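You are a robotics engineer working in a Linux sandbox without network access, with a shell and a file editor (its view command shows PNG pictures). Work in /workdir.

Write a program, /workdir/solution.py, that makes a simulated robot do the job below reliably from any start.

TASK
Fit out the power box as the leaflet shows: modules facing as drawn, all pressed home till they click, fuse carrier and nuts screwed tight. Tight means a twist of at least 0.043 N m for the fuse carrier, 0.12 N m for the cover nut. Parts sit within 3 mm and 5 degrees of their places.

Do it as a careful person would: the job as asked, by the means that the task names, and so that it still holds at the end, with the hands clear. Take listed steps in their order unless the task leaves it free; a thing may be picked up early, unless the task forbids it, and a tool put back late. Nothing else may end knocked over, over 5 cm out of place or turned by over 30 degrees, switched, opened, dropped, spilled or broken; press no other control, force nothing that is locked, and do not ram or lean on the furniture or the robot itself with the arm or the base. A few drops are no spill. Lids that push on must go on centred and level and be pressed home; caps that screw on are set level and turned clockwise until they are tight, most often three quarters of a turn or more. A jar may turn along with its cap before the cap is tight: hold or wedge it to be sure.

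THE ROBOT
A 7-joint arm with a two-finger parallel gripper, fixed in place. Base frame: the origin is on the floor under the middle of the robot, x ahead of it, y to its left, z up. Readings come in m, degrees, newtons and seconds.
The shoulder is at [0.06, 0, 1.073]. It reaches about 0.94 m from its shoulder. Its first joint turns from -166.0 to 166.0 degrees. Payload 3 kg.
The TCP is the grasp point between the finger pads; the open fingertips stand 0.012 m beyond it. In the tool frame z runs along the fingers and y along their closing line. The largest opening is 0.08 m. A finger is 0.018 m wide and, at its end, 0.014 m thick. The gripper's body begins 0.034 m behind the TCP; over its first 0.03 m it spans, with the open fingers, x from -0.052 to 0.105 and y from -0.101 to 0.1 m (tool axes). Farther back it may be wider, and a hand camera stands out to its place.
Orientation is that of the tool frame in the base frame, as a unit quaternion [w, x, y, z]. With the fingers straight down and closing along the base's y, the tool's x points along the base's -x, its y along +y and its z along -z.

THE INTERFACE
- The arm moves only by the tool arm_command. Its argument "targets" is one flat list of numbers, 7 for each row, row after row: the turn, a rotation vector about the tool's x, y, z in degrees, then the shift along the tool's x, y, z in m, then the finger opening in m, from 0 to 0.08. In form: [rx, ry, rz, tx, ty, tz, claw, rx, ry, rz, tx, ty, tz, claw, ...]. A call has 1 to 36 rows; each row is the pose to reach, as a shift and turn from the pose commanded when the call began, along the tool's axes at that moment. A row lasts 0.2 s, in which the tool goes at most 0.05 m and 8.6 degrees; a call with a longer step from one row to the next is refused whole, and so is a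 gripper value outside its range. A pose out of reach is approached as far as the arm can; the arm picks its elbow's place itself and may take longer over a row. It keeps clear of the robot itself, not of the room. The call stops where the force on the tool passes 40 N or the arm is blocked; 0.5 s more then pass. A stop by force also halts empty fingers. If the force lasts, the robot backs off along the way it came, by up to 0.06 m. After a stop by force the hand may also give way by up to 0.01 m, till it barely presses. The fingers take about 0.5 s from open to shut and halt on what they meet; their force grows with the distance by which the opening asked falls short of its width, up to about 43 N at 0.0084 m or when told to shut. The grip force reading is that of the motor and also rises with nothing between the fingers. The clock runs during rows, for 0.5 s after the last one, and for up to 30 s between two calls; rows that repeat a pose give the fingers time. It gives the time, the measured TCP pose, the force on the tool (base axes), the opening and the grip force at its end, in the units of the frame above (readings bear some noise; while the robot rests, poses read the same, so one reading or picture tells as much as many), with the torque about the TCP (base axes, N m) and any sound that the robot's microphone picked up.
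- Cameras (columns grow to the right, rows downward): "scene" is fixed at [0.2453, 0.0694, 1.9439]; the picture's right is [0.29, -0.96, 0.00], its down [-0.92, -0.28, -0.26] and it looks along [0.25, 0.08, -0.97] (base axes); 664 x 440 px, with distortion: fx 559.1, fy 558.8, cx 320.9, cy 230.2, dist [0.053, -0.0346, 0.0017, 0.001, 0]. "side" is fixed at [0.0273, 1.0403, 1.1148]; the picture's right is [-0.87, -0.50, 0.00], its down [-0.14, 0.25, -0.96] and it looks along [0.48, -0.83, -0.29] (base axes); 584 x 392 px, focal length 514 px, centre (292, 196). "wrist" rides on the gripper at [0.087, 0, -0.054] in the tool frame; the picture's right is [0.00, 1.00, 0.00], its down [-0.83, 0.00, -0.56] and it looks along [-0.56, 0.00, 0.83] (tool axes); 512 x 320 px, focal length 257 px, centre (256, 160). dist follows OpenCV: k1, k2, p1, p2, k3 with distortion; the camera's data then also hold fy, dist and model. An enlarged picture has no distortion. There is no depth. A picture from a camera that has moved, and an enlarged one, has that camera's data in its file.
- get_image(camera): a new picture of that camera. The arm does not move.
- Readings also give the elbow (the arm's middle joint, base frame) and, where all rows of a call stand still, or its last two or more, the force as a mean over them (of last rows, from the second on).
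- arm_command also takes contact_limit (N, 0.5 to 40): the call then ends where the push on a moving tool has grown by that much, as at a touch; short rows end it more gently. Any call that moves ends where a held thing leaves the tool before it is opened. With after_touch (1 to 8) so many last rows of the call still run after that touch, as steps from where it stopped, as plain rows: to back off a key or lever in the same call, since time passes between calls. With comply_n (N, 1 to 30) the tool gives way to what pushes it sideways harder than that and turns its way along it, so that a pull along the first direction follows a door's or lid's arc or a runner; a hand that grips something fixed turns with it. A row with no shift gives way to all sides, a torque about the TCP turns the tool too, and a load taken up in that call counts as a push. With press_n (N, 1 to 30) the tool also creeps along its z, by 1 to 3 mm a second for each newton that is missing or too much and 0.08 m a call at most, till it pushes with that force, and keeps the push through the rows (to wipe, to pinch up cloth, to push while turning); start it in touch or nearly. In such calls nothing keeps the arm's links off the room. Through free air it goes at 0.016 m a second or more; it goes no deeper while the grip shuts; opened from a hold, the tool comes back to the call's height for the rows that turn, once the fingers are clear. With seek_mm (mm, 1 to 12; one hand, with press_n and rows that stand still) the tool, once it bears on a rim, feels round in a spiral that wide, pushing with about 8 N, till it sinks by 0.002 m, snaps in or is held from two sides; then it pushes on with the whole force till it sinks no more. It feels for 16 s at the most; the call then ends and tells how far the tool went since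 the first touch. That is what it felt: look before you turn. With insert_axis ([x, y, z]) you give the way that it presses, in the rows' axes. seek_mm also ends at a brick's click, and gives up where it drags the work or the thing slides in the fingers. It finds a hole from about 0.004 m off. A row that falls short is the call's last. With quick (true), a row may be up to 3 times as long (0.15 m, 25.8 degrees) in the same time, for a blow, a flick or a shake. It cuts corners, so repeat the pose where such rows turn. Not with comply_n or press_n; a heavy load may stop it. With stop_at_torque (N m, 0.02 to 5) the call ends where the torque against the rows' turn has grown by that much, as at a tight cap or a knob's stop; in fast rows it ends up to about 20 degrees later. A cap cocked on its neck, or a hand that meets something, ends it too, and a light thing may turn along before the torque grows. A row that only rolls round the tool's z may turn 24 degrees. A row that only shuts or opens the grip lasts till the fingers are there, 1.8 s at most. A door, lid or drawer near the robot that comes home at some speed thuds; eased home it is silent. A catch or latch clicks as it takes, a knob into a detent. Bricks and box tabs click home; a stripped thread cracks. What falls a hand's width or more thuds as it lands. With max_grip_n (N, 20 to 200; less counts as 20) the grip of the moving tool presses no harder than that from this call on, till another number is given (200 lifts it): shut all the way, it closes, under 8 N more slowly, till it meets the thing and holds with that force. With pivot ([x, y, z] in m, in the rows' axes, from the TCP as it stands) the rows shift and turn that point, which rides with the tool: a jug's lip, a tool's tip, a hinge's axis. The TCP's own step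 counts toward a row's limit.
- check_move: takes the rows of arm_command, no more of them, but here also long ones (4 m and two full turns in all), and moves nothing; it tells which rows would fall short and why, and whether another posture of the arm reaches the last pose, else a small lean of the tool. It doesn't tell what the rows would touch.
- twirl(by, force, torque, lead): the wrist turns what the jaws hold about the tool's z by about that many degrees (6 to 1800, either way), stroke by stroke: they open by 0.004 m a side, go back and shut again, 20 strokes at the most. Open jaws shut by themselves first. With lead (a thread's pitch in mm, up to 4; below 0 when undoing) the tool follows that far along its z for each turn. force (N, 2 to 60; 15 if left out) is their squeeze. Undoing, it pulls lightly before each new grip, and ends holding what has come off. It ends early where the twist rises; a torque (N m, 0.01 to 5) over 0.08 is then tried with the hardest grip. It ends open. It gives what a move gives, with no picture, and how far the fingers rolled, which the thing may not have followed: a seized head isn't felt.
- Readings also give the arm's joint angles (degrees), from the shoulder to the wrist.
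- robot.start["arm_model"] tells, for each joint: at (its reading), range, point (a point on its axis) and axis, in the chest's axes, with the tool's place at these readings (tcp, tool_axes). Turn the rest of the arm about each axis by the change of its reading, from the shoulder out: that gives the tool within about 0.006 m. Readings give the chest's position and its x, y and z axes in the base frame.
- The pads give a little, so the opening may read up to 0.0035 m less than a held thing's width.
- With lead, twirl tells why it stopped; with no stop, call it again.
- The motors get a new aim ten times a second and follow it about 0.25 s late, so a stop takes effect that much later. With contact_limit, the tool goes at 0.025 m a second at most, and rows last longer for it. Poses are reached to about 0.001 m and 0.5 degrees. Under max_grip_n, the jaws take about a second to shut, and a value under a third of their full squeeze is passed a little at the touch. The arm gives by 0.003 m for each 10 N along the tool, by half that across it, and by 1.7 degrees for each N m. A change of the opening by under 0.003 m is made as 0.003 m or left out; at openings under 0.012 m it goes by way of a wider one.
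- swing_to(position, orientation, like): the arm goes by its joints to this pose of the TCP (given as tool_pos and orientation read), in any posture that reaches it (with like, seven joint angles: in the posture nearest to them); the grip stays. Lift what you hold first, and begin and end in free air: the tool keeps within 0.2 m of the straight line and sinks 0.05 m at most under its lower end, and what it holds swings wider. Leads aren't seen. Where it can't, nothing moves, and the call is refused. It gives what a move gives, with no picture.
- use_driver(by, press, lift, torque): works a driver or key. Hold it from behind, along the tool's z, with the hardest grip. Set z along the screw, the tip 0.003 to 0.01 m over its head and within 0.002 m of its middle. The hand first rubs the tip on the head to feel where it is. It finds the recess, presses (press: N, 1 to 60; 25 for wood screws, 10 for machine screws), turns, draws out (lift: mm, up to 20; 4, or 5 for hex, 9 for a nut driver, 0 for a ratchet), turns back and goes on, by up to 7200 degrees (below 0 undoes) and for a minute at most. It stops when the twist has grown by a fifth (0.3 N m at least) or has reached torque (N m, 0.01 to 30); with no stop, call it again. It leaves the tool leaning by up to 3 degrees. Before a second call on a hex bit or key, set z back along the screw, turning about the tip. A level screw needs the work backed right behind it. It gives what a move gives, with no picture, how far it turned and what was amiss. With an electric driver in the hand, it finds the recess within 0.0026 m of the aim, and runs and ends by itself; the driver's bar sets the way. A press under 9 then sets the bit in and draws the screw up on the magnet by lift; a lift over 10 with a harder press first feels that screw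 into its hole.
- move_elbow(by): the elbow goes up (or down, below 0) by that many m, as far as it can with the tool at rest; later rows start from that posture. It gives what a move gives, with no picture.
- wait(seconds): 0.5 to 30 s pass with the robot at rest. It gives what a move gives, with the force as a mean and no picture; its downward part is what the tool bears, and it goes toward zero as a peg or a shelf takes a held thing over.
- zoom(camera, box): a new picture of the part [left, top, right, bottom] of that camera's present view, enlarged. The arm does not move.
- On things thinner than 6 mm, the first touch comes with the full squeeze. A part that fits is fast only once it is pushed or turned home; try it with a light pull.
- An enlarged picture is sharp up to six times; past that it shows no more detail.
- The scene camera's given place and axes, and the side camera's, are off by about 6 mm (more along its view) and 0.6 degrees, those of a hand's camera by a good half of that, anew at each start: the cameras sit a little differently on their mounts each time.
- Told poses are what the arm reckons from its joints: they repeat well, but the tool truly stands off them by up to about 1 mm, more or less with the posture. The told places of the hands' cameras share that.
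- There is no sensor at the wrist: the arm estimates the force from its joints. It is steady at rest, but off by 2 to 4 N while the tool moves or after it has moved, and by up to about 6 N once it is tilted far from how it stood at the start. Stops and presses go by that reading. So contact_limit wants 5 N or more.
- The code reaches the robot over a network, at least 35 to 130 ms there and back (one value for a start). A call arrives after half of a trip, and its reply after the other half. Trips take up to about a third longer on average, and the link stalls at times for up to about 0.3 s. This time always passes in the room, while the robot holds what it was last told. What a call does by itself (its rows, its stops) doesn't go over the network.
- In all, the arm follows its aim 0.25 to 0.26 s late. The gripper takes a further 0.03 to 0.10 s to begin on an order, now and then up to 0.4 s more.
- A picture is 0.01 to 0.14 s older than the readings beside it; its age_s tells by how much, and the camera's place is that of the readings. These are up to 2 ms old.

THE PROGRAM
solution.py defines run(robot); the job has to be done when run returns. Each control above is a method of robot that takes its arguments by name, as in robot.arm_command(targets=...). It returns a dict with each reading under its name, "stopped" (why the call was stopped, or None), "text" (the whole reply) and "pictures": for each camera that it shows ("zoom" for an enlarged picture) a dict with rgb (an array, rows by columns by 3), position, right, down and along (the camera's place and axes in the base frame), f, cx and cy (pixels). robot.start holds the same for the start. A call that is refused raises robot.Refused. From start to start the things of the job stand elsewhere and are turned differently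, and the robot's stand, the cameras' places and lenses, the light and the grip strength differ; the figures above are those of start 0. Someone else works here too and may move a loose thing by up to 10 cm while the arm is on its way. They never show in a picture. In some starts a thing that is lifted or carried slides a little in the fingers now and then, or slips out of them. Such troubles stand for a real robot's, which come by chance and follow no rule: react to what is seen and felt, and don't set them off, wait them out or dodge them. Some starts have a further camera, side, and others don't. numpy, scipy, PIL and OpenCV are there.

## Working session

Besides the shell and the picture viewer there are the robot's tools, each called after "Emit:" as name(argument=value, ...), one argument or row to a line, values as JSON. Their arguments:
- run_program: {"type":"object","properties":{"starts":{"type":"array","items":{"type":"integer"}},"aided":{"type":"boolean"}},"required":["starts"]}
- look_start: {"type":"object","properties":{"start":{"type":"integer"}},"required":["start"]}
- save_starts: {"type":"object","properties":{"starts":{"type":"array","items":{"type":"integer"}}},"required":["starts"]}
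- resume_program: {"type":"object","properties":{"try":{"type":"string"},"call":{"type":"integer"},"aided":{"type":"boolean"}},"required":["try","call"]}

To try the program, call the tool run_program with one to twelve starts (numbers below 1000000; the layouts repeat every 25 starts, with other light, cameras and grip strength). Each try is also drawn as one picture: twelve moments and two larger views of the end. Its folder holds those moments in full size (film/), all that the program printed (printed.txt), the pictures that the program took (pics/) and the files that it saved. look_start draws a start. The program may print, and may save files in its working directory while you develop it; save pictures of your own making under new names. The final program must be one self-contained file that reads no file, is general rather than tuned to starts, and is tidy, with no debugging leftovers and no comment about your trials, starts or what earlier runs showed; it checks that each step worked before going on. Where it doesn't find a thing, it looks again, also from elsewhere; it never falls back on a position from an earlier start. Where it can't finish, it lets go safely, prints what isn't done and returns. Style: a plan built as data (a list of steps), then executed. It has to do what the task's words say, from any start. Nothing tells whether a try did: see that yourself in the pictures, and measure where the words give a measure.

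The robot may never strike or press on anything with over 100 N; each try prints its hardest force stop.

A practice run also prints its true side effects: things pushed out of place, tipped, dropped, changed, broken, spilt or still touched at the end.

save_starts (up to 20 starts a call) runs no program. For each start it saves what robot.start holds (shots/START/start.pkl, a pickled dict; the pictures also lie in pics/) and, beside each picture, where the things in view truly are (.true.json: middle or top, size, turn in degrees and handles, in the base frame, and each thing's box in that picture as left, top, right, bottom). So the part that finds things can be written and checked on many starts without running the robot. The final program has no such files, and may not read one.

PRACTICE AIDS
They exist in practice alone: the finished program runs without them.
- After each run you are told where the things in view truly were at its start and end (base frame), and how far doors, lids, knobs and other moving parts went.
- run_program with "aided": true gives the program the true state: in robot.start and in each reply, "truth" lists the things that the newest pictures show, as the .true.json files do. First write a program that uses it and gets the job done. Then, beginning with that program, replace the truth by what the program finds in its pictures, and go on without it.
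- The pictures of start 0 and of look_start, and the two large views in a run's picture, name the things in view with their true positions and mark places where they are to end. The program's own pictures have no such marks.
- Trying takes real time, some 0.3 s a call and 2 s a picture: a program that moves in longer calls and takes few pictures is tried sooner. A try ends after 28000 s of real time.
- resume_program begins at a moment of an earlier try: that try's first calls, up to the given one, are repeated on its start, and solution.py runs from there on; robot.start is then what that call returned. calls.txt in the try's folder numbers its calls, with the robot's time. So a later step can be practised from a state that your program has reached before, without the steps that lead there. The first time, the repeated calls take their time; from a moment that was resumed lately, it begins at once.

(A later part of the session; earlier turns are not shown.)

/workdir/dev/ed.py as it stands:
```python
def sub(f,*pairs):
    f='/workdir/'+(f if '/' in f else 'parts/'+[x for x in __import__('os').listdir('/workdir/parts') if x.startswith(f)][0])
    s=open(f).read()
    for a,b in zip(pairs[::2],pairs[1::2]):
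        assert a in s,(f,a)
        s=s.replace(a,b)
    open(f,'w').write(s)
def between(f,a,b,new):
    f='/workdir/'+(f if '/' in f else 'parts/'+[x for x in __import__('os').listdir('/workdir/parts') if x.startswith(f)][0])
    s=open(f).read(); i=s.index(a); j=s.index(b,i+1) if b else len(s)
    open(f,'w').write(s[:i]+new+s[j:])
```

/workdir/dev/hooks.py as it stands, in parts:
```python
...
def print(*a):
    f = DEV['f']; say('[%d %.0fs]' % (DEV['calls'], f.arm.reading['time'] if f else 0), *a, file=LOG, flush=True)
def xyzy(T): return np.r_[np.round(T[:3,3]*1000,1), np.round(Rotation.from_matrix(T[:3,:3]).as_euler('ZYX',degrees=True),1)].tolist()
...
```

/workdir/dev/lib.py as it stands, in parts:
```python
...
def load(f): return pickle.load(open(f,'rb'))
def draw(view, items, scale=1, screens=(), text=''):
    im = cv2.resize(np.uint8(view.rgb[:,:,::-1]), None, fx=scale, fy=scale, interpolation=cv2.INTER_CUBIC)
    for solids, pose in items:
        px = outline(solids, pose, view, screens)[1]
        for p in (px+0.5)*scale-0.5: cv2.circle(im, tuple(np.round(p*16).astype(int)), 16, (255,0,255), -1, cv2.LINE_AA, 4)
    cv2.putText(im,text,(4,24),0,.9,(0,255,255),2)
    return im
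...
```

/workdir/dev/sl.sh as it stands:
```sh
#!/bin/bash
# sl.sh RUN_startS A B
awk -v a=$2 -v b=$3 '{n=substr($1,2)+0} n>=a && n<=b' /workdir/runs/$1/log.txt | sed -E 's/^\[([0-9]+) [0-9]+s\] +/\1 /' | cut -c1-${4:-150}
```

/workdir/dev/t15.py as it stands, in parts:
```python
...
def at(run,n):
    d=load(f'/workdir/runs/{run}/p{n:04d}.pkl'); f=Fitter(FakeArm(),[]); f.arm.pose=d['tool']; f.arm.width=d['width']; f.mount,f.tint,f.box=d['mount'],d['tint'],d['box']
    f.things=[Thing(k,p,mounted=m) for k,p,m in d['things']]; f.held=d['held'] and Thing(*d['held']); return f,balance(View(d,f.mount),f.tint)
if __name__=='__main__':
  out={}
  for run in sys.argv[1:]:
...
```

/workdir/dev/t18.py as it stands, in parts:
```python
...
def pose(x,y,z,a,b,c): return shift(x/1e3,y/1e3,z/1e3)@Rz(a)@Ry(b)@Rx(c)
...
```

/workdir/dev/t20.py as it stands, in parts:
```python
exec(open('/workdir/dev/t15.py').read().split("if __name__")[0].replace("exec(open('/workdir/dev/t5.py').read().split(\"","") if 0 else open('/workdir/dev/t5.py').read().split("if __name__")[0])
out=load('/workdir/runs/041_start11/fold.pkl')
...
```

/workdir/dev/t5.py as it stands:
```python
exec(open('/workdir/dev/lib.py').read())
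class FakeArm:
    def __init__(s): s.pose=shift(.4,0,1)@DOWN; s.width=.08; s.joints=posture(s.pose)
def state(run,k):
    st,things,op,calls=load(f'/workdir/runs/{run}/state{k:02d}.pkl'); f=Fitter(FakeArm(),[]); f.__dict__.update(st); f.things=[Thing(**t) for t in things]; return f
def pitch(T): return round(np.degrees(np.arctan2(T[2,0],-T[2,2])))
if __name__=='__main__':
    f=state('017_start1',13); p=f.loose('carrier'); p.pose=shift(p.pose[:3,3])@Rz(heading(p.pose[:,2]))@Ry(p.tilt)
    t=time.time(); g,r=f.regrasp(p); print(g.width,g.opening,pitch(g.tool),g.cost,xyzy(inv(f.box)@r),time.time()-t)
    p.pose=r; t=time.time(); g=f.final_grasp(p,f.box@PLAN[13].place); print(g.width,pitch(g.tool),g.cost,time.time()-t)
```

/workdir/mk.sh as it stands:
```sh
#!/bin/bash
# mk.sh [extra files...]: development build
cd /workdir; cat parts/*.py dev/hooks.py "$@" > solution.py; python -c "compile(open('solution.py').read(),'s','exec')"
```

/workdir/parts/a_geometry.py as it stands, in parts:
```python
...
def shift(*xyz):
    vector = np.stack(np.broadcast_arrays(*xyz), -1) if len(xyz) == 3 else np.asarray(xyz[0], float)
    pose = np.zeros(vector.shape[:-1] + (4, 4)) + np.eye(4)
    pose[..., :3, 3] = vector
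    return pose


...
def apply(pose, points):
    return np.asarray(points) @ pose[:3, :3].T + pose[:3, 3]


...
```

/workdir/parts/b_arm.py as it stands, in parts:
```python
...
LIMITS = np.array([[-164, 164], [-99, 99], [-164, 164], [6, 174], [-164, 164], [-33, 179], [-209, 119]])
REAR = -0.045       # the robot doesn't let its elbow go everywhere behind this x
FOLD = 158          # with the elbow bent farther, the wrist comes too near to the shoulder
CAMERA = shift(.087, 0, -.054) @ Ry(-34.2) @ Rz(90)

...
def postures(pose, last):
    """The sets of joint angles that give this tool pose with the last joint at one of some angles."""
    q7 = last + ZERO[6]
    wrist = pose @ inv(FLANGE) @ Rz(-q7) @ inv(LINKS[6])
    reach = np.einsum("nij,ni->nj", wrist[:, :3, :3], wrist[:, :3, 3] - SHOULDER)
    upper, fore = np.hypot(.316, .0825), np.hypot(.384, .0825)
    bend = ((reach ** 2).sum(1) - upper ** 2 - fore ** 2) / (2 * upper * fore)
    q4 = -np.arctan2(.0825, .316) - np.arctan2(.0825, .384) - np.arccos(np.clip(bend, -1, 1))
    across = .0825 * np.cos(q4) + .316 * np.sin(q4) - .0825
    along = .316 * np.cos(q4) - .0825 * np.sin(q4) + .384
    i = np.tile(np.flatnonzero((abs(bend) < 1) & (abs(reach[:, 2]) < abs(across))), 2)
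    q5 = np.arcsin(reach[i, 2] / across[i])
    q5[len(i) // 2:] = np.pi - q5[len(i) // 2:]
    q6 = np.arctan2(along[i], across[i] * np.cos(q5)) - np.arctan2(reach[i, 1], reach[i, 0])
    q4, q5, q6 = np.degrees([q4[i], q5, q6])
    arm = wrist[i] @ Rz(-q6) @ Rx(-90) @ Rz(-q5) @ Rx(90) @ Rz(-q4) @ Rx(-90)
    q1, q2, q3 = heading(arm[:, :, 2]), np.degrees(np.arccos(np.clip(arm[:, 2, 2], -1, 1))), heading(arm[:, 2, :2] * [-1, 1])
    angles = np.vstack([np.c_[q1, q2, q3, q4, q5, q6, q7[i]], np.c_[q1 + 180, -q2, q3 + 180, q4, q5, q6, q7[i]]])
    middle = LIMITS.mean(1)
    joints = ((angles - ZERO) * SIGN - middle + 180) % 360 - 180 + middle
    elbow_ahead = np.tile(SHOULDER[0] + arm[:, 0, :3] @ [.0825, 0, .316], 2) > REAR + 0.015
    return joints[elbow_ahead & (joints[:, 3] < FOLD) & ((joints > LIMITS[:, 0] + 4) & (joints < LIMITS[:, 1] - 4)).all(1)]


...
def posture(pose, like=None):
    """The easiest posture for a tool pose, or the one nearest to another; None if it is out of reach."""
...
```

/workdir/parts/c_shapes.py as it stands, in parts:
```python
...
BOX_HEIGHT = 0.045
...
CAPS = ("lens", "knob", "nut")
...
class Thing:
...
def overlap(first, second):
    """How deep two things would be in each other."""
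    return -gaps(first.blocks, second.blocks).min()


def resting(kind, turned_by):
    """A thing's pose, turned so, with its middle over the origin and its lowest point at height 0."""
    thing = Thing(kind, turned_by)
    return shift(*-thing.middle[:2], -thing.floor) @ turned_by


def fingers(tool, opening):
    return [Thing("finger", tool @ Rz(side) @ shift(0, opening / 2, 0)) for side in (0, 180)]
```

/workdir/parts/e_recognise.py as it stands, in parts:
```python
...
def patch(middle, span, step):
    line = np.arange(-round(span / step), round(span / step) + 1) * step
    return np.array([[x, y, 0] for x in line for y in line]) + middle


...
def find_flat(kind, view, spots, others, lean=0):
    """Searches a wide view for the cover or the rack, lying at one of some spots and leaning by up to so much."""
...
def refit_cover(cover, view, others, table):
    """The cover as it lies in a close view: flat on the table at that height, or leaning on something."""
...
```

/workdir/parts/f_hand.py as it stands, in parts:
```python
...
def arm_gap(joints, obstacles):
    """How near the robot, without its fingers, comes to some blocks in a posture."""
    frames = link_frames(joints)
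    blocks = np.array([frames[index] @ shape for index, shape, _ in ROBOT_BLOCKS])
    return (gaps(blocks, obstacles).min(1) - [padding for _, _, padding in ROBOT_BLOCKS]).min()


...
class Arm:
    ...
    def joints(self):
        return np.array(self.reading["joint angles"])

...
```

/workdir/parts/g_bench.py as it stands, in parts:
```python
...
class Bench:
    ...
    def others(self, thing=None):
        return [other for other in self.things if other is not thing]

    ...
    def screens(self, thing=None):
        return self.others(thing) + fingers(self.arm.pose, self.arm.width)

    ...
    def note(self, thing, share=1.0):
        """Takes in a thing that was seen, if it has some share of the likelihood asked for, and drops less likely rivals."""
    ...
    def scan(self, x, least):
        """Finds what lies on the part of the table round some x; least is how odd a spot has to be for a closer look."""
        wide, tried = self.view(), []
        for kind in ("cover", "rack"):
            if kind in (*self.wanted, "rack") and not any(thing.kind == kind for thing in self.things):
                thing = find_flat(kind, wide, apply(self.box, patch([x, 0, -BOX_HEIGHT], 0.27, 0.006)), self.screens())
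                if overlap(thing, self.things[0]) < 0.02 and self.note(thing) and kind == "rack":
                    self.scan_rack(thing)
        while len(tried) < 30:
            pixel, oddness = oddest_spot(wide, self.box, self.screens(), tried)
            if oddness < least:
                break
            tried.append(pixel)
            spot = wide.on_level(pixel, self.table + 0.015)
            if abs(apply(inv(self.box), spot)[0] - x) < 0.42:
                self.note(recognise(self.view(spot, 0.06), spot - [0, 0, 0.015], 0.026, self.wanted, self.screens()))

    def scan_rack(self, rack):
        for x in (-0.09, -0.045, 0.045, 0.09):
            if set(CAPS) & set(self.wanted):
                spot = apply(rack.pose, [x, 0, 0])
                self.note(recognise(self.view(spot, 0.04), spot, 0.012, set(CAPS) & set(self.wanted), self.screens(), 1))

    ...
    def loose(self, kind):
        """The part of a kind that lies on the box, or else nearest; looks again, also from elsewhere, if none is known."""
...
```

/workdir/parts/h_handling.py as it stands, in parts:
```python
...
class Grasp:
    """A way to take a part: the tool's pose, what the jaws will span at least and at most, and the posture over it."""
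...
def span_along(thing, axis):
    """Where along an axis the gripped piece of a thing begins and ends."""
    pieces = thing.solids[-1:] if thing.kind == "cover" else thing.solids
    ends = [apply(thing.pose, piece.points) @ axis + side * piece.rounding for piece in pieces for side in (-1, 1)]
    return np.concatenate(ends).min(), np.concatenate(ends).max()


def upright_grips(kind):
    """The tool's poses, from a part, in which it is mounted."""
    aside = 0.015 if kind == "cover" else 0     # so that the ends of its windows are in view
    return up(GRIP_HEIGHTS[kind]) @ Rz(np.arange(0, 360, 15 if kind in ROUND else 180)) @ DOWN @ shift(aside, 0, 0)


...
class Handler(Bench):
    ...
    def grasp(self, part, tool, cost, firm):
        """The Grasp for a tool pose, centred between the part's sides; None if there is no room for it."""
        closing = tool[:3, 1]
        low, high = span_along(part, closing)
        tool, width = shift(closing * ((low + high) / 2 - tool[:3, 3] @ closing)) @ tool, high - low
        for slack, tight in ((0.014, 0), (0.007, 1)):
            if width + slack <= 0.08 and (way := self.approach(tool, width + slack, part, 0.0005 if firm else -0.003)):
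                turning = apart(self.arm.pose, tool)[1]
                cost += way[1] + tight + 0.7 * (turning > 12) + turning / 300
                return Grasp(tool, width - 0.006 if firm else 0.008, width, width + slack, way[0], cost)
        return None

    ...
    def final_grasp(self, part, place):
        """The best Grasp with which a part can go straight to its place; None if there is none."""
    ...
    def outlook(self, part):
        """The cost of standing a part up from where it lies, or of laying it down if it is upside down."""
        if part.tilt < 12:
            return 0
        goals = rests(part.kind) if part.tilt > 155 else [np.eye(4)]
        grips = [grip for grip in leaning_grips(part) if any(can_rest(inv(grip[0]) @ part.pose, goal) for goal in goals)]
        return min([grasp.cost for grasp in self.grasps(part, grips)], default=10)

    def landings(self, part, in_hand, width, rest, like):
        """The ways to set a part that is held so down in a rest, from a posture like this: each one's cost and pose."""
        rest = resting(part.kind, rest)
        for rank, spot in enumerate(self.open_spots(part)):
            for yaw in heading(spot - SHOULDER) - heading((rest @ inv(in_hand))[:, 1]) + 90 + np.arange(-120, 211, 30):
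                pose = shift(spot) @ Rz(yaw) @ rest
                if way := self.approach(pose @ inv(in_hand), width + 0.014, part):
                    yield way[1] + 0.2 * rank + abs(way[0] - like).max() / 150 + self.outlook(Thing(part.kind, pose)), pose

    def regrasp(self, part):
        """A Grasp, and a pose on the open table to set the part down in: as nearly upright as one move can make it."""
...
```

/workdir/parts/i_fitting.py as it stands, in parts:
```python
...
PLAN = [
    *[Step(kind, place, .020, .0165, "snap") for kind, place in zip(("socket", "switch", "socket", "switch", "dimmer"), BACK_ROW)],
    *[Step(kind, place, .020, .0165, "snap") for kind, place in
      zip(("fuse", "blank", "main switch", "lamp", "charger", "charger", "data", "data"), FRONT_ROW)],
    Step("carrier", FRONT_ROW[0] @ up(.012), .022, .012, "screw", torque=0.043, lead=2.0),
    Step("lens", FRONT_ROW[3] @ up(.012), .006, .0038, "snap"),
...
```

```bash
cd /workdir; export OMP_NUM_THREADS=1; python - <<'E'
import pickle, numpy as np
np.set_printoptions(suppress=True, linewidth=200, precision=0)
o=pickle.load(open('runs/041_start11/fold.pkl','rb'))
for ok,j,a in o:
    if not ok: print('REF',j)
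print()
for ok,j,a in sorted(o,key=lambda r:-abs(r[1][2]))[:25]:
    print(ok,j)
print([ (round(j[3]),round(j[2])) for ok,j,a in o if ok and j[3]>165])
E
dev/sl.sh 040_start8 888 1000; dev/sl.sh 040_start14 1073 1200 | head -70
```

```text
REF [ 39. -32. -78. 170. -64.  36.  -2.]
REF [  71.  -18.  -39.  170.  159.  -12. -188.]
REF [ 65. -57. -78. 170. -72.  60.  74.]
REF [ -94.  -43.   74.  167. -137.  -25. -146.]
REF [  27.  -11.  -51.  170.  -76.    8. -106.]
REF [ -78.    7.   69.  170. -127.  -22.   24.]
REF [   1.  -11.  -75.  170. -137.  -21.   42.]
REF [130.  26. -63. 170. 131. -14. -24.]
REF [ 41. -33. -86. 170. 150.  21. -28.]
REF [  89.  -49.  -77.  167.  -68.   68. -181.]
REF [ -55.  -42.   74.  169. -120.  -11.    4.]
REF [107. -43. -76. 170. -66.  46. -60.]
REF [ 78.  20. -84. 170. 132.  -6. -50.]
REF [-38.   9.  83. 167. -98.  67. -14.]
REF [  73.   44.  -81.  168. -142.   22.   36.]
REF [ 89. -35. -73. 170. -61.  39. -58.]
REF [ 92. -40. -75. 170. -64.  44. -14.]
REF [-123.   33.   79.  170. -144.   -5.   53.]

1 [ -49.   17.   95.  158.  143.  -29. -120.]
1 [-53. -55.  92. 162.  61.  53.  83.]
1 [ 71.  27. -90. 168. 125.  12. -79.]
1 [ -43.  -33.   89.  170. -147.   30.   26.]
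1 [  66.  -34.  -89.  158.  -60.   40. -170.]
1 [-69. -41.  89. 162.  69.  44.  84.]
1 [-15. -19.  88. 170. 127.  -6. -54.]
1 [-107.  -18.   88.  158. -139.  -29.   11.]
1 [ -49.  -31.   88.  166.  142.   21. -108.]
1 [-33. -29.  88. 164.  36.  26.  72.]
1 [ 83.  68. -88. 162.  59.  60.  77.]
1 [ 65. -20. -87. 161. 134. -28.  44.]
0 [ 41. -33. -86. 170. 150.  21. -28.]
1 [ 82. -18. -85. 158. 141. -29. -98.]
1 [  82.  -30.  -85.  164.  -60.   36. -172.]
1 [-79. -75.  84. 170.  82.  77.  77.]
0 [ 78.  20. -84. 170. 132.  -6. -50.]
0 [-38.   9.  83. 167. -98.  67. -14.]
1 [104. -20. -83. 161. 136. -28. -50.]
1 [ 92.  49. -82. 169. 134.  23. -68.]
1 [ 86.  63. -82. 159.  60.  53.  76.]
1 [-105.  -44.   82.  170.   72.   47.  -79.]
1 [ 69.  52. -81. 163.  69.  28.  32.]
1 [  44.  -42.  -81.  161.  -62.   73. -180.]
0 [  73.   44.  -81.  168. -142.   22.   36.]
[(169, 10), (166, 88), (167, 16), (170, 82), (170, 66), (170, 22), (170, 47), (170, 10), (169, 17), (168, 11), (169, -82), (170, 48), (169, 13), (170, -41), (170, 56), (170, -60), (169, 0), (169, 1), (169, -2), (170, 77), (169, 16), (168, -10), (169, -50), (170, -8), (168, -90), (170, 57), (169, -56), (170, -59), (166, -2), (170, -61), (165, -77), (167, 10), (170, -48), (168, 0), (170, -69), (170, -78), (166, -1), (170, 73), (168, 28), (170, 51), (170, 70), (166, -11), (169, 0), (168, 2), (170, -79), (169, 1), (169, -3), (170, -29), (170, 25), (167, -3), (170, 42), (170, 38), (166, -3), (170, 14), (166, 79), (170, -55), (170, -72), (169, 1), (168, -28), (170, 11), (169, -31), (165, 3), (170, 88), (170, -67), (169, 2), (166, 19), (170, -29), (170, -48), (165, -53), (170, 34), (168, 7), (170, 55), (165, 2), (165, 5), (170, 84), (169, 2), (167, -2), (167, 19), (170, 89), (170, -71), (170, 38), (170, 51), (166, -3), (168, 1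), (170, -68), (170, 67), (165, -75), (167, -10), (170, -9), (167, 3), (170, 0), (167, -54)]
888 > arm_command  | thud
888 charger, try 1: injected drop
888 WITHDRAW None 0.048 [-137.3, -64.4, 91.6, 8.4, -12.7, 180.0]
892 saw cover 34644 [416.3, 41.9, -45.0, 155.0, -0.1, -0.0] 
892 saw rack 37294 [342.4, -167.9, -17.0, 173.2, -0.1, -0.1] 
893 saw nut 994 [432.0, -178.9, -17.1, 45.3, 0.0, 0.1] 
894 saw nut 966 [387.2, -173.9, -17.0, 45.2, -0.0, 0.1] 
895 saw lens 722 [298.1, -163.2, -17.0, 45.2, 0.0, 0.1] 
896 saw knob 1017 [253.5, -157.8, -16.9, 45.2, -0.0, 0.1] 
897 saw carrier 1171 [217.4, -73.2, -37.2, 93.0, 90.0, -57.2] 
900 saw data 6388 [-168.4, 124.6, -33.9, -171.1, -81.1, 0.1] 
901 saw data 6320 [-178.3, -134.8, -34.1, 77.5, -81.1, 0.7] 
902 saw charger 5969 [-96.0, 140.8, -33.9, -128.7, 81.0, -0.3] 
903 saw charger 2719 [-147.1, -46.7, -23.1, -174.3, -0.2, 76.0] 
906 saw nut 215 [-298.2, 321.1, -35.7, 126.0, 89.9, -58.8] REJECTED
907 saw knob 155 [-293.9, 284.4, -32.8, 131.1, 89.9, -53.8] REJECTED
907 SURVEY () missing []
907 STEP 9 charger real 3514
909 saw charger 3942 [-147.3, -45.6, -23.3, -174.9, -0.3, 74.0] 
911 touch short by 0.1 [-1.4 -2.2  1. ]
912 charger, try 2: the jaws missed the charger
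912 WITHDRAW None 0.032 [-148.6, -48.5, -21.6, 4.9, -24.9, 180.0]
912 ease [-1.3 -1.5  1.9] [-1.3 -1.5  1.9] 0.0
917 saw cover 33420 [417.1, 41.8, -45.0, 154.5, -0.1, -0.0] 
917 saw rack 37385 [342.6, -168.3, -17.0, 173.0, -0.1, -0.1] 
918 saw nut 988 [431.5, -179.1, -17.1, 45.2, -0.0, 0.1] 
919 saw nut 1083 [387.0, -173.9, -17.0, 45.2, -0.0, 0.1] 
920 saw lens 709 [298.0, -162.8, -17.0, 45.1, -0.0, 0.1] 
921 saw knob 1081 [253.2, -157.5, -16.9, 45.0, -0.0, 0.1] 
922 saw carrier 1148 [217.1, -72.7, -37.2, 84.1, 90.0, -66.0] 
925 saw data 7349 [-169.0, 125.6, -33.9, -170.8, -81.0, -0.2] 
926 saw data 5999 [-178.8, -134.6, -34.1, 77.6, -81.0, 0.8] 
927 saw charger 3877 [-147.5, -51.7, -23.1, -174.9, -0.1, 75.1] 
928 saw charger 5548 [-96.1, 141.4, -33.9, -128.7, 81.1, -0.3] 
929 saw carrier -16 [134.9, -9.8, -23.1, 45.3, -0.0, 0.1] REJECTED
930 saw knob 273 [127.9, -1.6, -33.4, 146.0, 89.9, 143.0] REJECTED
931 saw charger 73 [110.4, 67.9, -33.0, -178.2, -0.0, 179.9] REJECTED
934 saw knob 436 [-128.3, -4.1, -33.2, 31.0, 89.9, -148.7] REJECTED
934 SURVEY () missing []
934 STEP 9 charger real 3599
936 saw charger 3661 [-147.5, -51.6, -23.2, -175.2, -0.2, 74.0] 
938 touch short by -0.5 [-0.7 -0.8  0.3]
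939 charger, try 3: the jaws missed the charger
939 WITHDRAW None 0.0322 [-147.3, -54.9, -21.8, 4.7, 0.1, -179.8]
939 ease [-0.7 -0.9  0.3] [-0.7 -0.9  0.3] 0.0
944 saw cover 34730 [416.7, 41.3, -45.0, 154.6, -0.1, -0.0] 
944 saw rack 38617 [342.8, -168.9, -17.0, 173.3, -0.1, -0.1] 
945 saw nut 1201 [432.0, -179.4, -17.1, 45.3, 0.0, 0.2] 
946 saw nut 1037 [387.2, -174.4, -17.0, 45.3, -0.0, 0.1] 
947 saw lens 668 [298.0, -163.3, -17.0, 45.3, -0.0, 0.0] 
948 saw knob 1016 [253.1, -158.3, -16.9, 45.2, 0.1, 0.1] 
949 saw data 8263 [-169.2, 125.7, -33.9, -170.6, -81.0, -0.5] 
950 saw charger 5299 [-96.6, 141.8, -33.9, -128.5, 81.1, -0.2] 
951 saw charger 3551 [-147.4, -57.4, -23.1, -175.1, -0.1, 75.4] 
952 saw data 6093 [-179.5, -134.2, -34.1, -102.5, 81.0, -0.7] 
953 saw carrier 1151 [216.9, -73.2, -37.2, 139.3, 89.8, -10.5] 
954 saw knob 325 [128.7, -0.8, -33.4, 130.0, 89.9, 134.5] REJECTED
955 saw knob 338 [145.6, -1.5, -33.4, 132.7, 89.9, -43.8] REJECTED
956 saw carrier 0 [385.1, -174.2, -37.5, 127.1, 89.9, -158.1] REJECTED
957 saw carrier 82 [341.8, -168.1, -29.4, 45.2, -0.0, -179.9] REJECTED
958 saw charger 62 [105.0, 63.1, -25.0, -178.9, -0.1, -0.1] REJECTED
959 saw carrier 4 [300.7, -160.3, -29.4, 45.3, 0.0, -179.9] REJECTED
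960 saw charger 0 [104.8, -58.3, -25.1, 175.2, -0.0, -0.1] REJECTED
963 saw knob 280 [-126.7, -3.4, -33.2, 125.7, 89.9, -51.6] REJECTED
964 saw lens 31 [235.3, -147.4, -38.6, 132.0, 89.9, 48.1] REJECTED
965 saw knob 319 [-126.8, -3.6, -33.2, 126.7, 89.9, -49.5] REJECTED
966 saw data 43 [-42.9, -69.7, -33.0, 85.2, -0.1, -180.0] REJECTED
969 saw knob 249 [-297.9, 320.3, -32.7, 127.3, 89.9, -57.4] REJECTED
970 saw nut 204 [-295.6, 282.7, -35.7, 126.2, 89.9, -58.6] REJECTED
971 saw knob 229 [-303.5, 381.0, -32.7, 126.9, 89.9, -58.1] REJECTED
972 saw lens 128 [-294.9, 248.6, -37.8, 124.4, 89.9, -50.5] REJECTED
972 SURVEY () missing []
972 STEP 9 charger real 3728
974 saw charger 4799 [-146.1, -57.1, -23.2, -175.4, -0.0, 74.0] 
976 touch short by 0.2 [-0.2  0.9  0.5]
977 charger, try 4: the jaws missed the charger
977 LOST charger
977 WITHDRAW None 0.0322 [-145.5, -59.9, -20.9, -175.2, 0.0, -180.0]
977 ease [ 0.5  1.2 -0.1] [ 0.5  1.2 -0.1] 0.0
979 STEP 10 charger real 3758
981 saw charger 4953 [-146.3, -62.2, -23.2, -175.2, -0.1, 73.9] REJECTED
983 saw charger 6248 [-96.6, 142.3, -33.9, -129.0, 80.8, -0.5] 
985 touch short by 0.5 [0.7 0.4 0.9]
987 picked charger width 44.8 of 46.5 pitch -0 cost 2.2
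989 charger, try 1: the hand was stopped: stopped in row 4: the held thing left the tool; the commanded pose is now the measured one
989 WITHDRAW charger 0.0 [-326.4, -151.0, 1.5, -43.2, -0.1, -179.7]
994 saw cover 34725 [417.0, 41.4, -45.0, 154.8, -0.1, -0.0] 
994 saw rack 37346 [342.8, -168.4, -17.0, 173.2, -0.1, -0.1] 
995 saw nut 1001 [431.7, -178.9, -17.1, 45.1, 0.0, 0.1] 
996 saw nut 960 [387.0, -173.9, -17.0, 45.2, -0.0, 0.1] 
997 saw lens 728 [297.9, -163.1, -17.0, 45.2, 0.0, 0.1] 
998 saw knob 970 [253.1, -157.9, -16.9, 45.4, 0.0, 0.1] 
999 saw carrier 1151 [217.1, -73.0, -37.2, 11.2, 90.0, -139.0] 
1073 cover, try 1: injected drop
1073 WITHDRAW None 0.0155 [22.3, 2.5, 112.2, -8.2, 0.2, 180.0]
1077 saw rack 37800 [308.6, -159.0, -17.0, -179.9, -0.1, 0.1] 
1078 saw nut 865 [397.9, -157.9, -17.2, 90.6, 0.1, 0.1] 
1079 saw nut 949 [352.7, -158.1, -17.1, 90.6, 0.1, 0.1] 
1080 saw nut -737 [264.1, -171.2, -16.9, 90.6, 0.1, 0.1] REJECTED
1081 saw nut -780 [220.9, -171.2, -16.8, 90.6, 0.1, 0.1] REJECTED
1082 saw nut -417 [111.7, 164.7, -36.6, -144.8, 89.9, -44.9] REJECTED
1083 saw nut -613 [135.9, 9.9, -36.5, -153.1, 89.9, 116.0] REJECTED
1084 saw nut -542 [130.5, 109.8, -30.6, 90.7, 0.1, -179.9] REJECTED
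1085 saw nut -372 [-66.1, 141.9, -36.3, -149.6, 89.9, -129.5] REJECTED
1086 saw nut -264 [44.8, 124.4, -36.5, -150.7, 89.9, -160.2] REJECTED
1087 saw nut -389 [97.1, 103.9, -45.3, 90.6, 0.1, 0.1] REJECTED
1088 saw nut -552 [7.5, 152.9, -36.4, -153.5, 89.9, 96.4] REJECTED
1089 saw nut -365 [112.9, 163.9, -36.6, -145.7, 89.9, -37.0] REJECTED
1090 saw nut -545 [135.1, 124.9, -30.6, 90.6, 0.0, -179.9] REJECTED
1091 saw nut -443 [-46.2, 130.6, -45.1, 90.6, 0.1, 0.1] REJECTED
1092 saw nut -252 [57.9, 127.4, -36.5, -149.1, 89.9, 17.6] REJECTED
1094 saw cover 15480 [39.9, 119.8, -45.0, -169.7, -0.1, 0.0] 
1095 saw nut -6 [122.0, 49.2, -36.5, -145.8, 89.9, -58.1] REJECTED
1098 saw nut -405 [-198.1, 296.6, -36.2, -146.0, 89.9, 32.7] REJECTED
1098 SURVEY () missing []
1098 STEP 16 cover real 3378
1098 cover, try 2: there is no way to take the cover
1098 WITHDRAW None 0.0798 [-274.1, -141.1, 470.9, -90.0, -7.5, 179.9]
1103 saw rack 38459 [307.9, -157.7, -17.0, -179.4, -0.1, 0.1] 
1104 saw nut 1019 [397.3, -157.2, -17.2, 90.5, 0.1, 0.1] 
1105 saw nut 1044 [352.4, -157.3, -17.1, 90.6, 0.1, 0.1] 
1106 saw nut -839 [265.0, -168.6, -16.9, 90.7, 0.1, 0.1] REJECTED
1107 saw nut -895 [221.2, -168.5, -16.8, 90.5, 0.0, 0.1] REJECTED
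1108 saw nut -395 [110.9, 163.4, -36.6, -147.0, 89.9, -36.7] REJECTED
1109 saw nut -470 [133.0, 70.0, -36.6, -150.2, 89.9, 49.4] REJECTED
1110 saw nut -629 [138.4, 28.6, -36.5, -153.8, 89.9, -56.6] REJECTED
1111 saw nut -556 [152.8, 124.4, -36.7, -144.9, 89.9, 115.9] REJECTED
1112 saw nut -316 [50.4, 122.1, -36.5, -149.7, 89.9, 10.9] REJECTED
1113 saw nut -383 [116.3, 101.7, -36.6, -146.6, 89.9, 144.1] REJECTED
1114 saw nut -404 [111.3, 162.6, -36.6, -149.2, 89.9, -30.7] REJECTED
1115 saw nut -378 [86.4, 107.2, -36.5, -151.6, 89.9, -33.2] REJECTED
1116 saw nut -565 [147.8, 164.9, -30.6, 90.6, 0.1, -179.9] REJECTED
1117 saw nut -559 [136.4, 82.6, -36.6, -144.1, 89.9, 116.7] REJECTED
1118 saw nut 120 [156.8, 389.3, -37.0, -148.1, 89.9, -171.7] REJECTED
1119 saw nut -305 [138.9, -1.7, -36.5, -151.8, 89.9, 124.2] REJECTED
1121 saw cover 15246 [33.1, 102.9, -45.0, -177.4, -0.1, 0.1] 
1122 saw nut 76 [113.4, -69.4, -36.4, -148.9, 89.9, -59.5] REJECTED
1123 saw nut -191 [137.2, -4.8, -36.5, -151.2, 89.9, 34.6] REJECTED
1126 saw nut -243 [152.2, 71.2, -45.4, 90.6, 0.0, 0.1] REJECTED
1127 saw nut -242 [152.2, 71.5, -45.4, 90.6, 0.1, 0.1] REJECTED
1128 saw nut 130 [-203.8, 324.4, -36.2, -149.9, 89.9, 21.5] REJECTED
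1129 saw nut 157 [-202.4, 297.8, -36.2, -147.5, 89.9, 22.8] REJECTED
1130 saw nut -511 [163.1, 175.3, -45.5, 90.6, 0.1, 0.1] REJECTED
1131 saw nut -168 [136.5, 87.9, -36.6, -148.9, 89.9, -169.8] REJECTED
1131 SURVEY () missing []
1131 STEP 16 cover real 3433
1131 cover, try 3: there is no way to take the cover
1131 WITHDRAW None 0.0798 [-175.6, -51.1, 458.1, -89.7, -17.3, 179.9]
1135 saw cover 18084 [24.8, 103.7, -45.0, -177.4, -0.1, 0.1] 
1136 saw nut 1649 [405.0, -165.5, -45.6, 90.3, 0.0, 0.1] 
1137 saw nut 374 [205.5, -149.6, -36.5, -149.6, 89.9, 35.3] 
1138 saw nut 1589 [357.8, -165.6, -45.5, 90.6, 0.0, 0.1] 
1139 saw nut 341 [205.9, -149.2, -36.5, -149.3, 89.9, 30.0] REJECTED
1140 saw nut 218 [343.8, -182.3, -36.7, -149.1, 89.9, 151.4] REJECTED
1141 saw nut 255 [216.2, -148.0, -30.4, 90.6, 0.1, -179.9] REJECTED
1142 saw nut 319 [310.2, -149.3, -30.6, 90.6, 0.1, -179.9] REJECTED
1143 saw nut 313 [263.3, -147.9, -30.5, 90.6, 0.1, -179.9] REJECTED
1144 saw nut 319 [310.9, -149.6, -30.6, 90.6, 0.1, -179.9] REJECTED
1145 saw nut 254 [405.8, -164.2, -45.6, 90.8, 0.1, 0.1] REJECTED
1146 saw nut 312 [312.2, -168.8, -30.6, 90.6, 0.1, -179.9] REJECTED
1147 saw nut 238 [358.2, -164.0, -45.5, 90.6, 0.1, 0.1] REJECTED
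1148 saw nut 165 [405.0, -165.4, -45.6, 90.5, 0.0, 0.1] REJECTED
1149 saw nut 315 [264.7, -147.8, -30.5, 90.6, 0.1, -179.9] REJECTED
```

```bash
cd /workdir; export OMP_NUM_THREADS=1; cp -r parts /tmp/parts_bak_$(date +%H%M); python - <<'E'
exec(open('dev/ed.py').read())
sub('b_', '''FOLD = 158          # with the elbow bent farther, the wrist comes too near to the shoulder
''', '''FOLD = (40, 80), (167, 159)     # how far the elbow may bend as it turns aside, before the wrist comes too near to the shoulder
''',
'''    return joints[elbow_ahead & (joints[:, 3] < FOLD) & ((joints > LIMITS[:, 0] + 4) & (joints < LIMITS[:, 1] - 4)).all(1)]''',
'''    unfolded = joints[:, 3] < np.interp(abs(joints[:, 2]), *FOLD)
    return joints[elbow_ahead & unfolded & ((joints > LIMITS[:, 0] + 4) & (joints < LIMITS[:, 1] - 4)).all(1)]''')
sub('h_', '''        tool, width = shift(closing * ((low + high) / 2 - tool[:3, 3] @ closing)) @ tool, high - low
''', '''        tool, width = shift(closing * ((low + high) / 2 - tool[:3, 3] @ closing)) @ tool, high - low
        squared = np.ptp(span_along(part, part.pose[:3, abs(closing @ part.pose[:3, :3]).argmax()]))      # once the jaws have set it square
''', 'Grasp(tool, width - 0.006 if firm', 'Grasp(tool, squared - 0.006 if firm',
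'''        if part.tilt < 12:
            return 0
''', '''        if part.tilt < 12:
            return 0 if any(self.grasp(part, tool, 0, True) for tool in part.pose @ upright_grips(part.kind)) else 10
''',
'''        rest = resting(part.kind, rest)
        for rank''', '''        rest, later = resting(part.kind, rest), copy(self)
        later.things = self.others(part)
        for rank''', 'self.outlook(Thing(part.kind, pose))', 'later.outlook(Thing(part.kind, pose))',
'''        """The cost of standing a part up from where it lies, or of laying it down if it is upside down."""''',
'''        """The cost of the next move with a part: taking it if it stands, standing it up, or laying it down if upside down."""''')
E
cat > dev/t22.py <<'E'
exec(open('/workdir/dev/t15.py').read().split("if __name__=='__main__':\n  out")[0])
def chain(f,k):
    step=PLAN[k]; p=f.loose(step.kind); p.studied=True; out=[]
    for i in range(5):
        t=time.time(); g=f.final_grasp(p,f.box@step.place)
        if g: out.append('FINAL %.1f'%g.cost); break
        g,r=f.regrasp(p); out.append('re(%d→%d, %.1fs)'%(p.tilt,Thing(p.kind,r).tilt,time.time()-t)); f.things.remove(p); p=Thing(p.kind,r,np.inf); f.things.append(p)
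    return out
if __name__=='__main__':
    print(chain(state('032_start54',8),8)); print(chain(state('040_start11',0),0))
    f,v=at('040_start14',1135); c=[t for t in f.things if t.kind=='cover']
    for n in (1094,1121,1135):
        f,v=at('040_start14',n)
        for m in range(n,n-30,-1):
            try: f,v=at('040_start14',m)
            except Exception: continue
            if v.focal<300: break
        c=find_flat('cover',v,apply(f.box,patch([0,0,-BOX_HEIGHT],.27,.006)),f.things[:3]+fingers(f.arm.pose,f.arm.width)); print(m,xyzy(inv(f.box)@c.pose),c.likelihood,overlap(c,f.things[0]))
        c2=refit_cover(c,v,f.things[:3]+fingers(f.arm.pose,f.arm.width),f.table); print('  ',xyzy(inv(f.box)@c2.pose),c2.likelihood,overlap(c2,f.things[0]))
        cv2.imwrite('v/c%d.png'%n,np.hstack([draw(v,[(c.solids,c.pose)],1.5),draw(v,[(c2.solids,c2.pose)],1.5)]))
E
sed -i 's/^exec(open.*t15.*$/_n=__name__; __name__="x"; exec(open("\/workdir\/dev\/t15.py").read()); __name__=_n/' dev/t22.py; python dev/t22.py
```

```text
['re(81→81, 1.9s)', 're(81→0, 0.5s)', 'FINAL 1.1']
['re(0→0, 0.6s)', 'FINAL 0.8']
1094 [39.9, 119.8, -45.0, -169.7, -0.1, 0.0] 15479.891198598227 0.008306439103717849
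   [38.0, 118.2, -31.1, -169.3, 1.1, -11.0] 14978.53117630891 0.0167468109844081
1121 [33.1, 102.9, -45.0, -177.4, -0.1, 0.1] 15245.6831372159 0.008302782256105989
   [32.3, 99.9, -19.1, -179.4, -2.5, 24.9] 35938.14392226165 0.012978034488272144
1135 [24.8, 103.7, -45.0, -177.4, -0.1, 0.1] 18084.302496802302 0.008306057808632424
   [29.3, 98.8, -14.3, -179.2, -1.3, 26.9] 41892.119952912064 0.006440156113254755
```

```bash
cd /workdir; export OMP_NUM_THREADS=1; python - <<'E'
exec(open('dev/ed.py').read())
sub('g_', '''                if overlap(thing, self.things[0]) < 0.02 and self.note(thing) and kind == "rack":
                    self.scan_rack(thing)
''', '''                if (depth := overlap(thing, self.things[0])) < 0.02 and self.note(thing):
                    if kind == "rack":
                        self.scan_rack(thing)
                    elif depth > 0:     # it leans on the box
                        thing.pose = refit_cover(thing, wide, self.screens(thing), self.table).pose
''')
E
cat > dev/t23.py <<'E'
_n=__name__; __name__="x"; exec(open("/workdir/dev/t22.py").read()); __name__=_n
for n in (1094,1121,1135):
    for m in range(n,n-30,-1):
        try: f,v=at('040_start14',m)
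        except Exception: continue
        if v.focal<300: break
    f.things=[t for t in f.things if t.mounted]
    c=find_flat('cover',v,apply(f.box,patch([0,0,-BOX_HEIGHT],.27,.006)),f.screens())
    c=refit_cover(c,v,f.screens(),f.table); f.things.append(c)
    g=f.final_grasp(c,f.box); print(g and (g.cost,xyzy(inv(f.box)@g.tool)))
# planning chains on every saved first state
import glob
for d in sorted(glob.glob('/workdir/runs/03[024]_start*')):
    run=d.split('/')[-1]; row=[]
    for k in range(19):
        if PLAN[k].kind in CAPS: continue
        try: f=state(run,k); c=chain(f,k)
        except FileNotFoundError: continue
        except Exception as e: c=['ERR %s'%e]*9
        row.append(len(c)-1 if c[-1].startswith('FINAL') else (k,c[-1]))
    print(run,row,flush=True)
E
timeout 560 python dev/t23.py
```

```text
None
None
None
030_start41 [0, 2, 0, 1, 0, 1, 1, 1, 2, 1, 2, 1, 1, 0]
030_start42 [1, 1, 0, 2, 0, 2, 1, 2, 1, 1, 1, 2, 2, 1, 0]
030_start43 [0, 1, 0, 2, 0, 2, 1, 2, 1, 1, 1, 1, 2, 0, 0]
030_start44 [0, 2, 0, 1, 0, 1, 2, 1, 2, 2, 1, 2, 1, 0, 0]
030_start45 [0, 1, 0, 2]
030_start46 [0, 1, 1, 2, 0, 2, 1, 2, 1, 1, 2, 2, 1, 0, 0]
030_start47 [0, 1, 0, 1, 0, 1, 2, 1, 2, 1, 1, 1, 1, 0, 0]
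030_start48 [0, 2, 0, 2, 1, 2, 1, 2, 2, 1, 1, 1, 1, 0, 0]
030_start49 [0, 2, 0, 1, 1, 1, 2, 2, 2, 1, 1, 2, 2, 0, 0]
030_start50 [0, 1, 0, 1, 0, 2, 1, 1, 1, 1, 2, 1, 1, 0, 0]
030_start51 [1, 2, 0, 2, 0, 2, 2, 1, 1, 1, 1, 1, 1, 1, 0]
030_start52 [0, 2, 0, 2, 0, 2, 1, 2, 1, 1, 1, 1, 1, 0, 0]
032_start53 [1, 1, 0, 2, 0, 2, 2, 1, 1, 2, 1, 1, 2, 0, 0]
032_start54 [0, 1, 0, 1, 0, 1, 1, 1, 2]
032_start55 [0, 1, 0, 2, 1, 2, 2, 1, 1, 1, 2, 1, 2, 0, 0]
032_start56 [0, 1, 1, 1, 0, 1, 1, 2, 2, 2, 1, 1, 2, 0, 0]
032_start57 [0, 1, 0, 2, 0, 2, 2, 1, 1, 1, 1, 1, 1, 0, 0]
032_start58 [0, 2, 0, 2, 0, 1, 1, 1, 1, 1, 2, 1, 2, 0, 0]
032_start59 [0, 1, 0, 2, 1, 2, 2, 1, 1, 1, 1, 1, 2, 0, 0]
032_start60 [0, 2, 1, 2, 0, 1, 1, 2, 1, 1, 1, 2, 2, 0, 0]
032_start61 [1, 1, 0, 1, 0, 2, 2, 1, 2, 2, 3, 2, 2, 0, 0]
032_start62 [0, 1, 0, 1, 0, 1, 2, 2, 2, 1, 1, 1, 1, 0, 0]
032_start63 [0, 1, 0, 2, 1, 1, 1, 2, 1, 2, 1, 1, 2, 0, 0]
032_start64 [0, 2, 0, 2, 1, 1, 1, 1, 2, 1, 1, 2, 2, 1, 0]
034_start65 [1, 1, 1, 1, 0, 1, 2, 1, 1, 1, 2, 1, 1, 1, 0]
034_start66 [0, 2, 0, 1, 0, 1, 1, 1, 2, 1, 2, 1, 1, 0, 0]
034_start67 [1, 1, 0, 2, 0, 2, 1, 2, 1, 1, 1, 2, 2, 1, 0]
034_start68 [0, 1, 0, 2, 0, 2, 1, 2, 1, 1, 1, 1, 2, 0]
034_start69 [0, 2, 0, 1, 0, 1, 2, 1, 2, 2, 1, 2, 1, 0, 0]
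```

```bash
cd /workdir; export OMP_NUM_THREADS=1; cat > dev/t24.py <<'E'
_n=__name__; __name__="x"; exec(open("/workdir/dev/t22.py").read()); __name__=_n
for n in (1121,1135):
    for m in range(n,n-30,-1):
        try: f,v=at('040_start14',m)
        except Exception: continue
        if v.focal<300: break
    f.things=[t for t in f.things if t.mounted]
    c=find_flat('cover',v,apply(f.box,patch([0,0,-BOX_HEIGHT],.27,.006)),f.screens())
    c=refit_cover(c,v,f.screens(),f.table); f.things.append(c)
    print([(t.kind,xyzy(inv(f.box)@t.pose)) for t in f.things if t.kind in('leaflet','cover')])
    for tool in c.pose@upright_grips('cover'):
        j=posture(tool); print(j, j is not None and [round(arm_gap(j,t.blocks),3) for t in f.things[:3]])
    try: g,r=f.regrasp(c); print(g.cost,xyzy(inv(f.box)@g.tool),xyzy(inv(f.box)@r))
    except Trouble as e: print(e)
cv2.imwrite('v/a.png',draw(v,[(c.solids,c.pose)],2))
E
python dev/t24.py; nproc
```

```text
[('leaflet', [0.0, 170.0, -45.0, -0.0, 0.1, 59.9]), ('cover', [32.3, 99.9, -19.1, -179.4, -2.5, 24.9])]
[  6.144  54.514   1.644  74.354   4.067  75.554 -85.   ] [np.float64(0.044), np.float64(-0.027), np.float64(0.026)]
[ 21.994  57.08  -18.041  72.071  21.295  78.52   89.   ] [np.float64(0.045), np.float64(-0.026), np.float64(0.027)]
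3.019490216152324 [33.1, 107.1, 27.2, 0.6, 0.1, 179.9] [399.7, -80.4, -5.5, -178.3, -2.5, 24.9]
[('leaflet', [0.0, 170.0, -45.0, -0.0, 0.1, 59.9]), ('cover', [29.2, 98.8, -14.3, -179.2, -1.3, 27.0])]
[  6.004  56.036   2.628  70.824   2.428  79.718 -83.5  ] [np.float64(0.05), np.float64(-0.025), np.float64(0.027)]
[ 21.702  58.661 -17.758  68.355  20.109  82.528  90.5  ] [np.float64(0.05), np.float64(-0.025), np.float64(0.028)]
2.6807915545366057 [29.6, 106.6, 32.0, 0.6, 0.1, 179.9] [400.0, -80.8, -5.4, -178.1, -1.3, 27.0]
1
```

View /workdir/v/a.png

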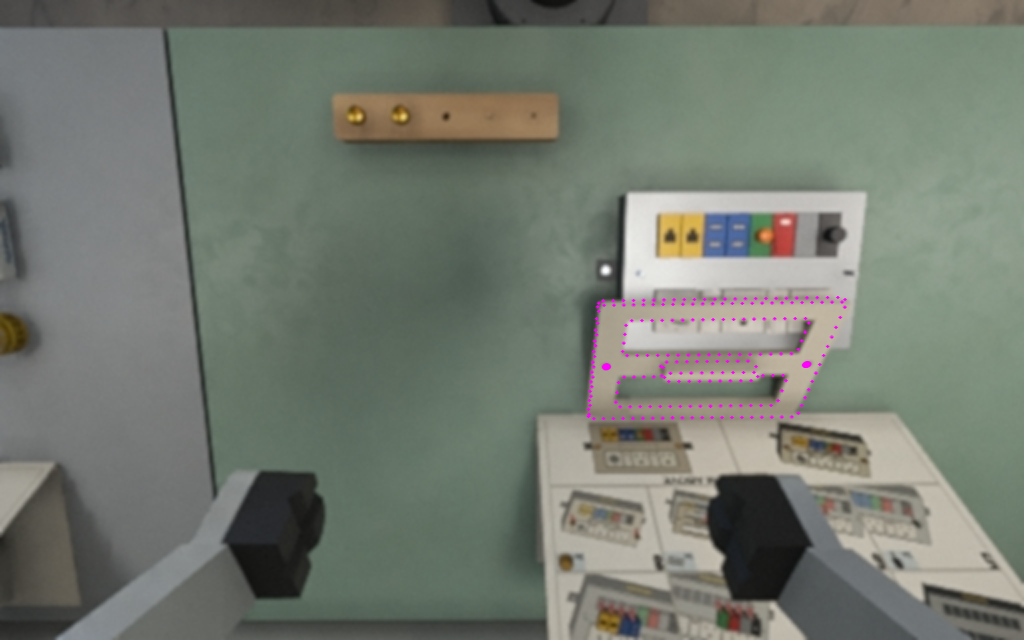

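```bash
cd /workdir; df -h . | tail -1; du -sh runs; ./mk.sh
```

```text
/dev/vda        252G   17G   65G  21% /
16G	runs
```

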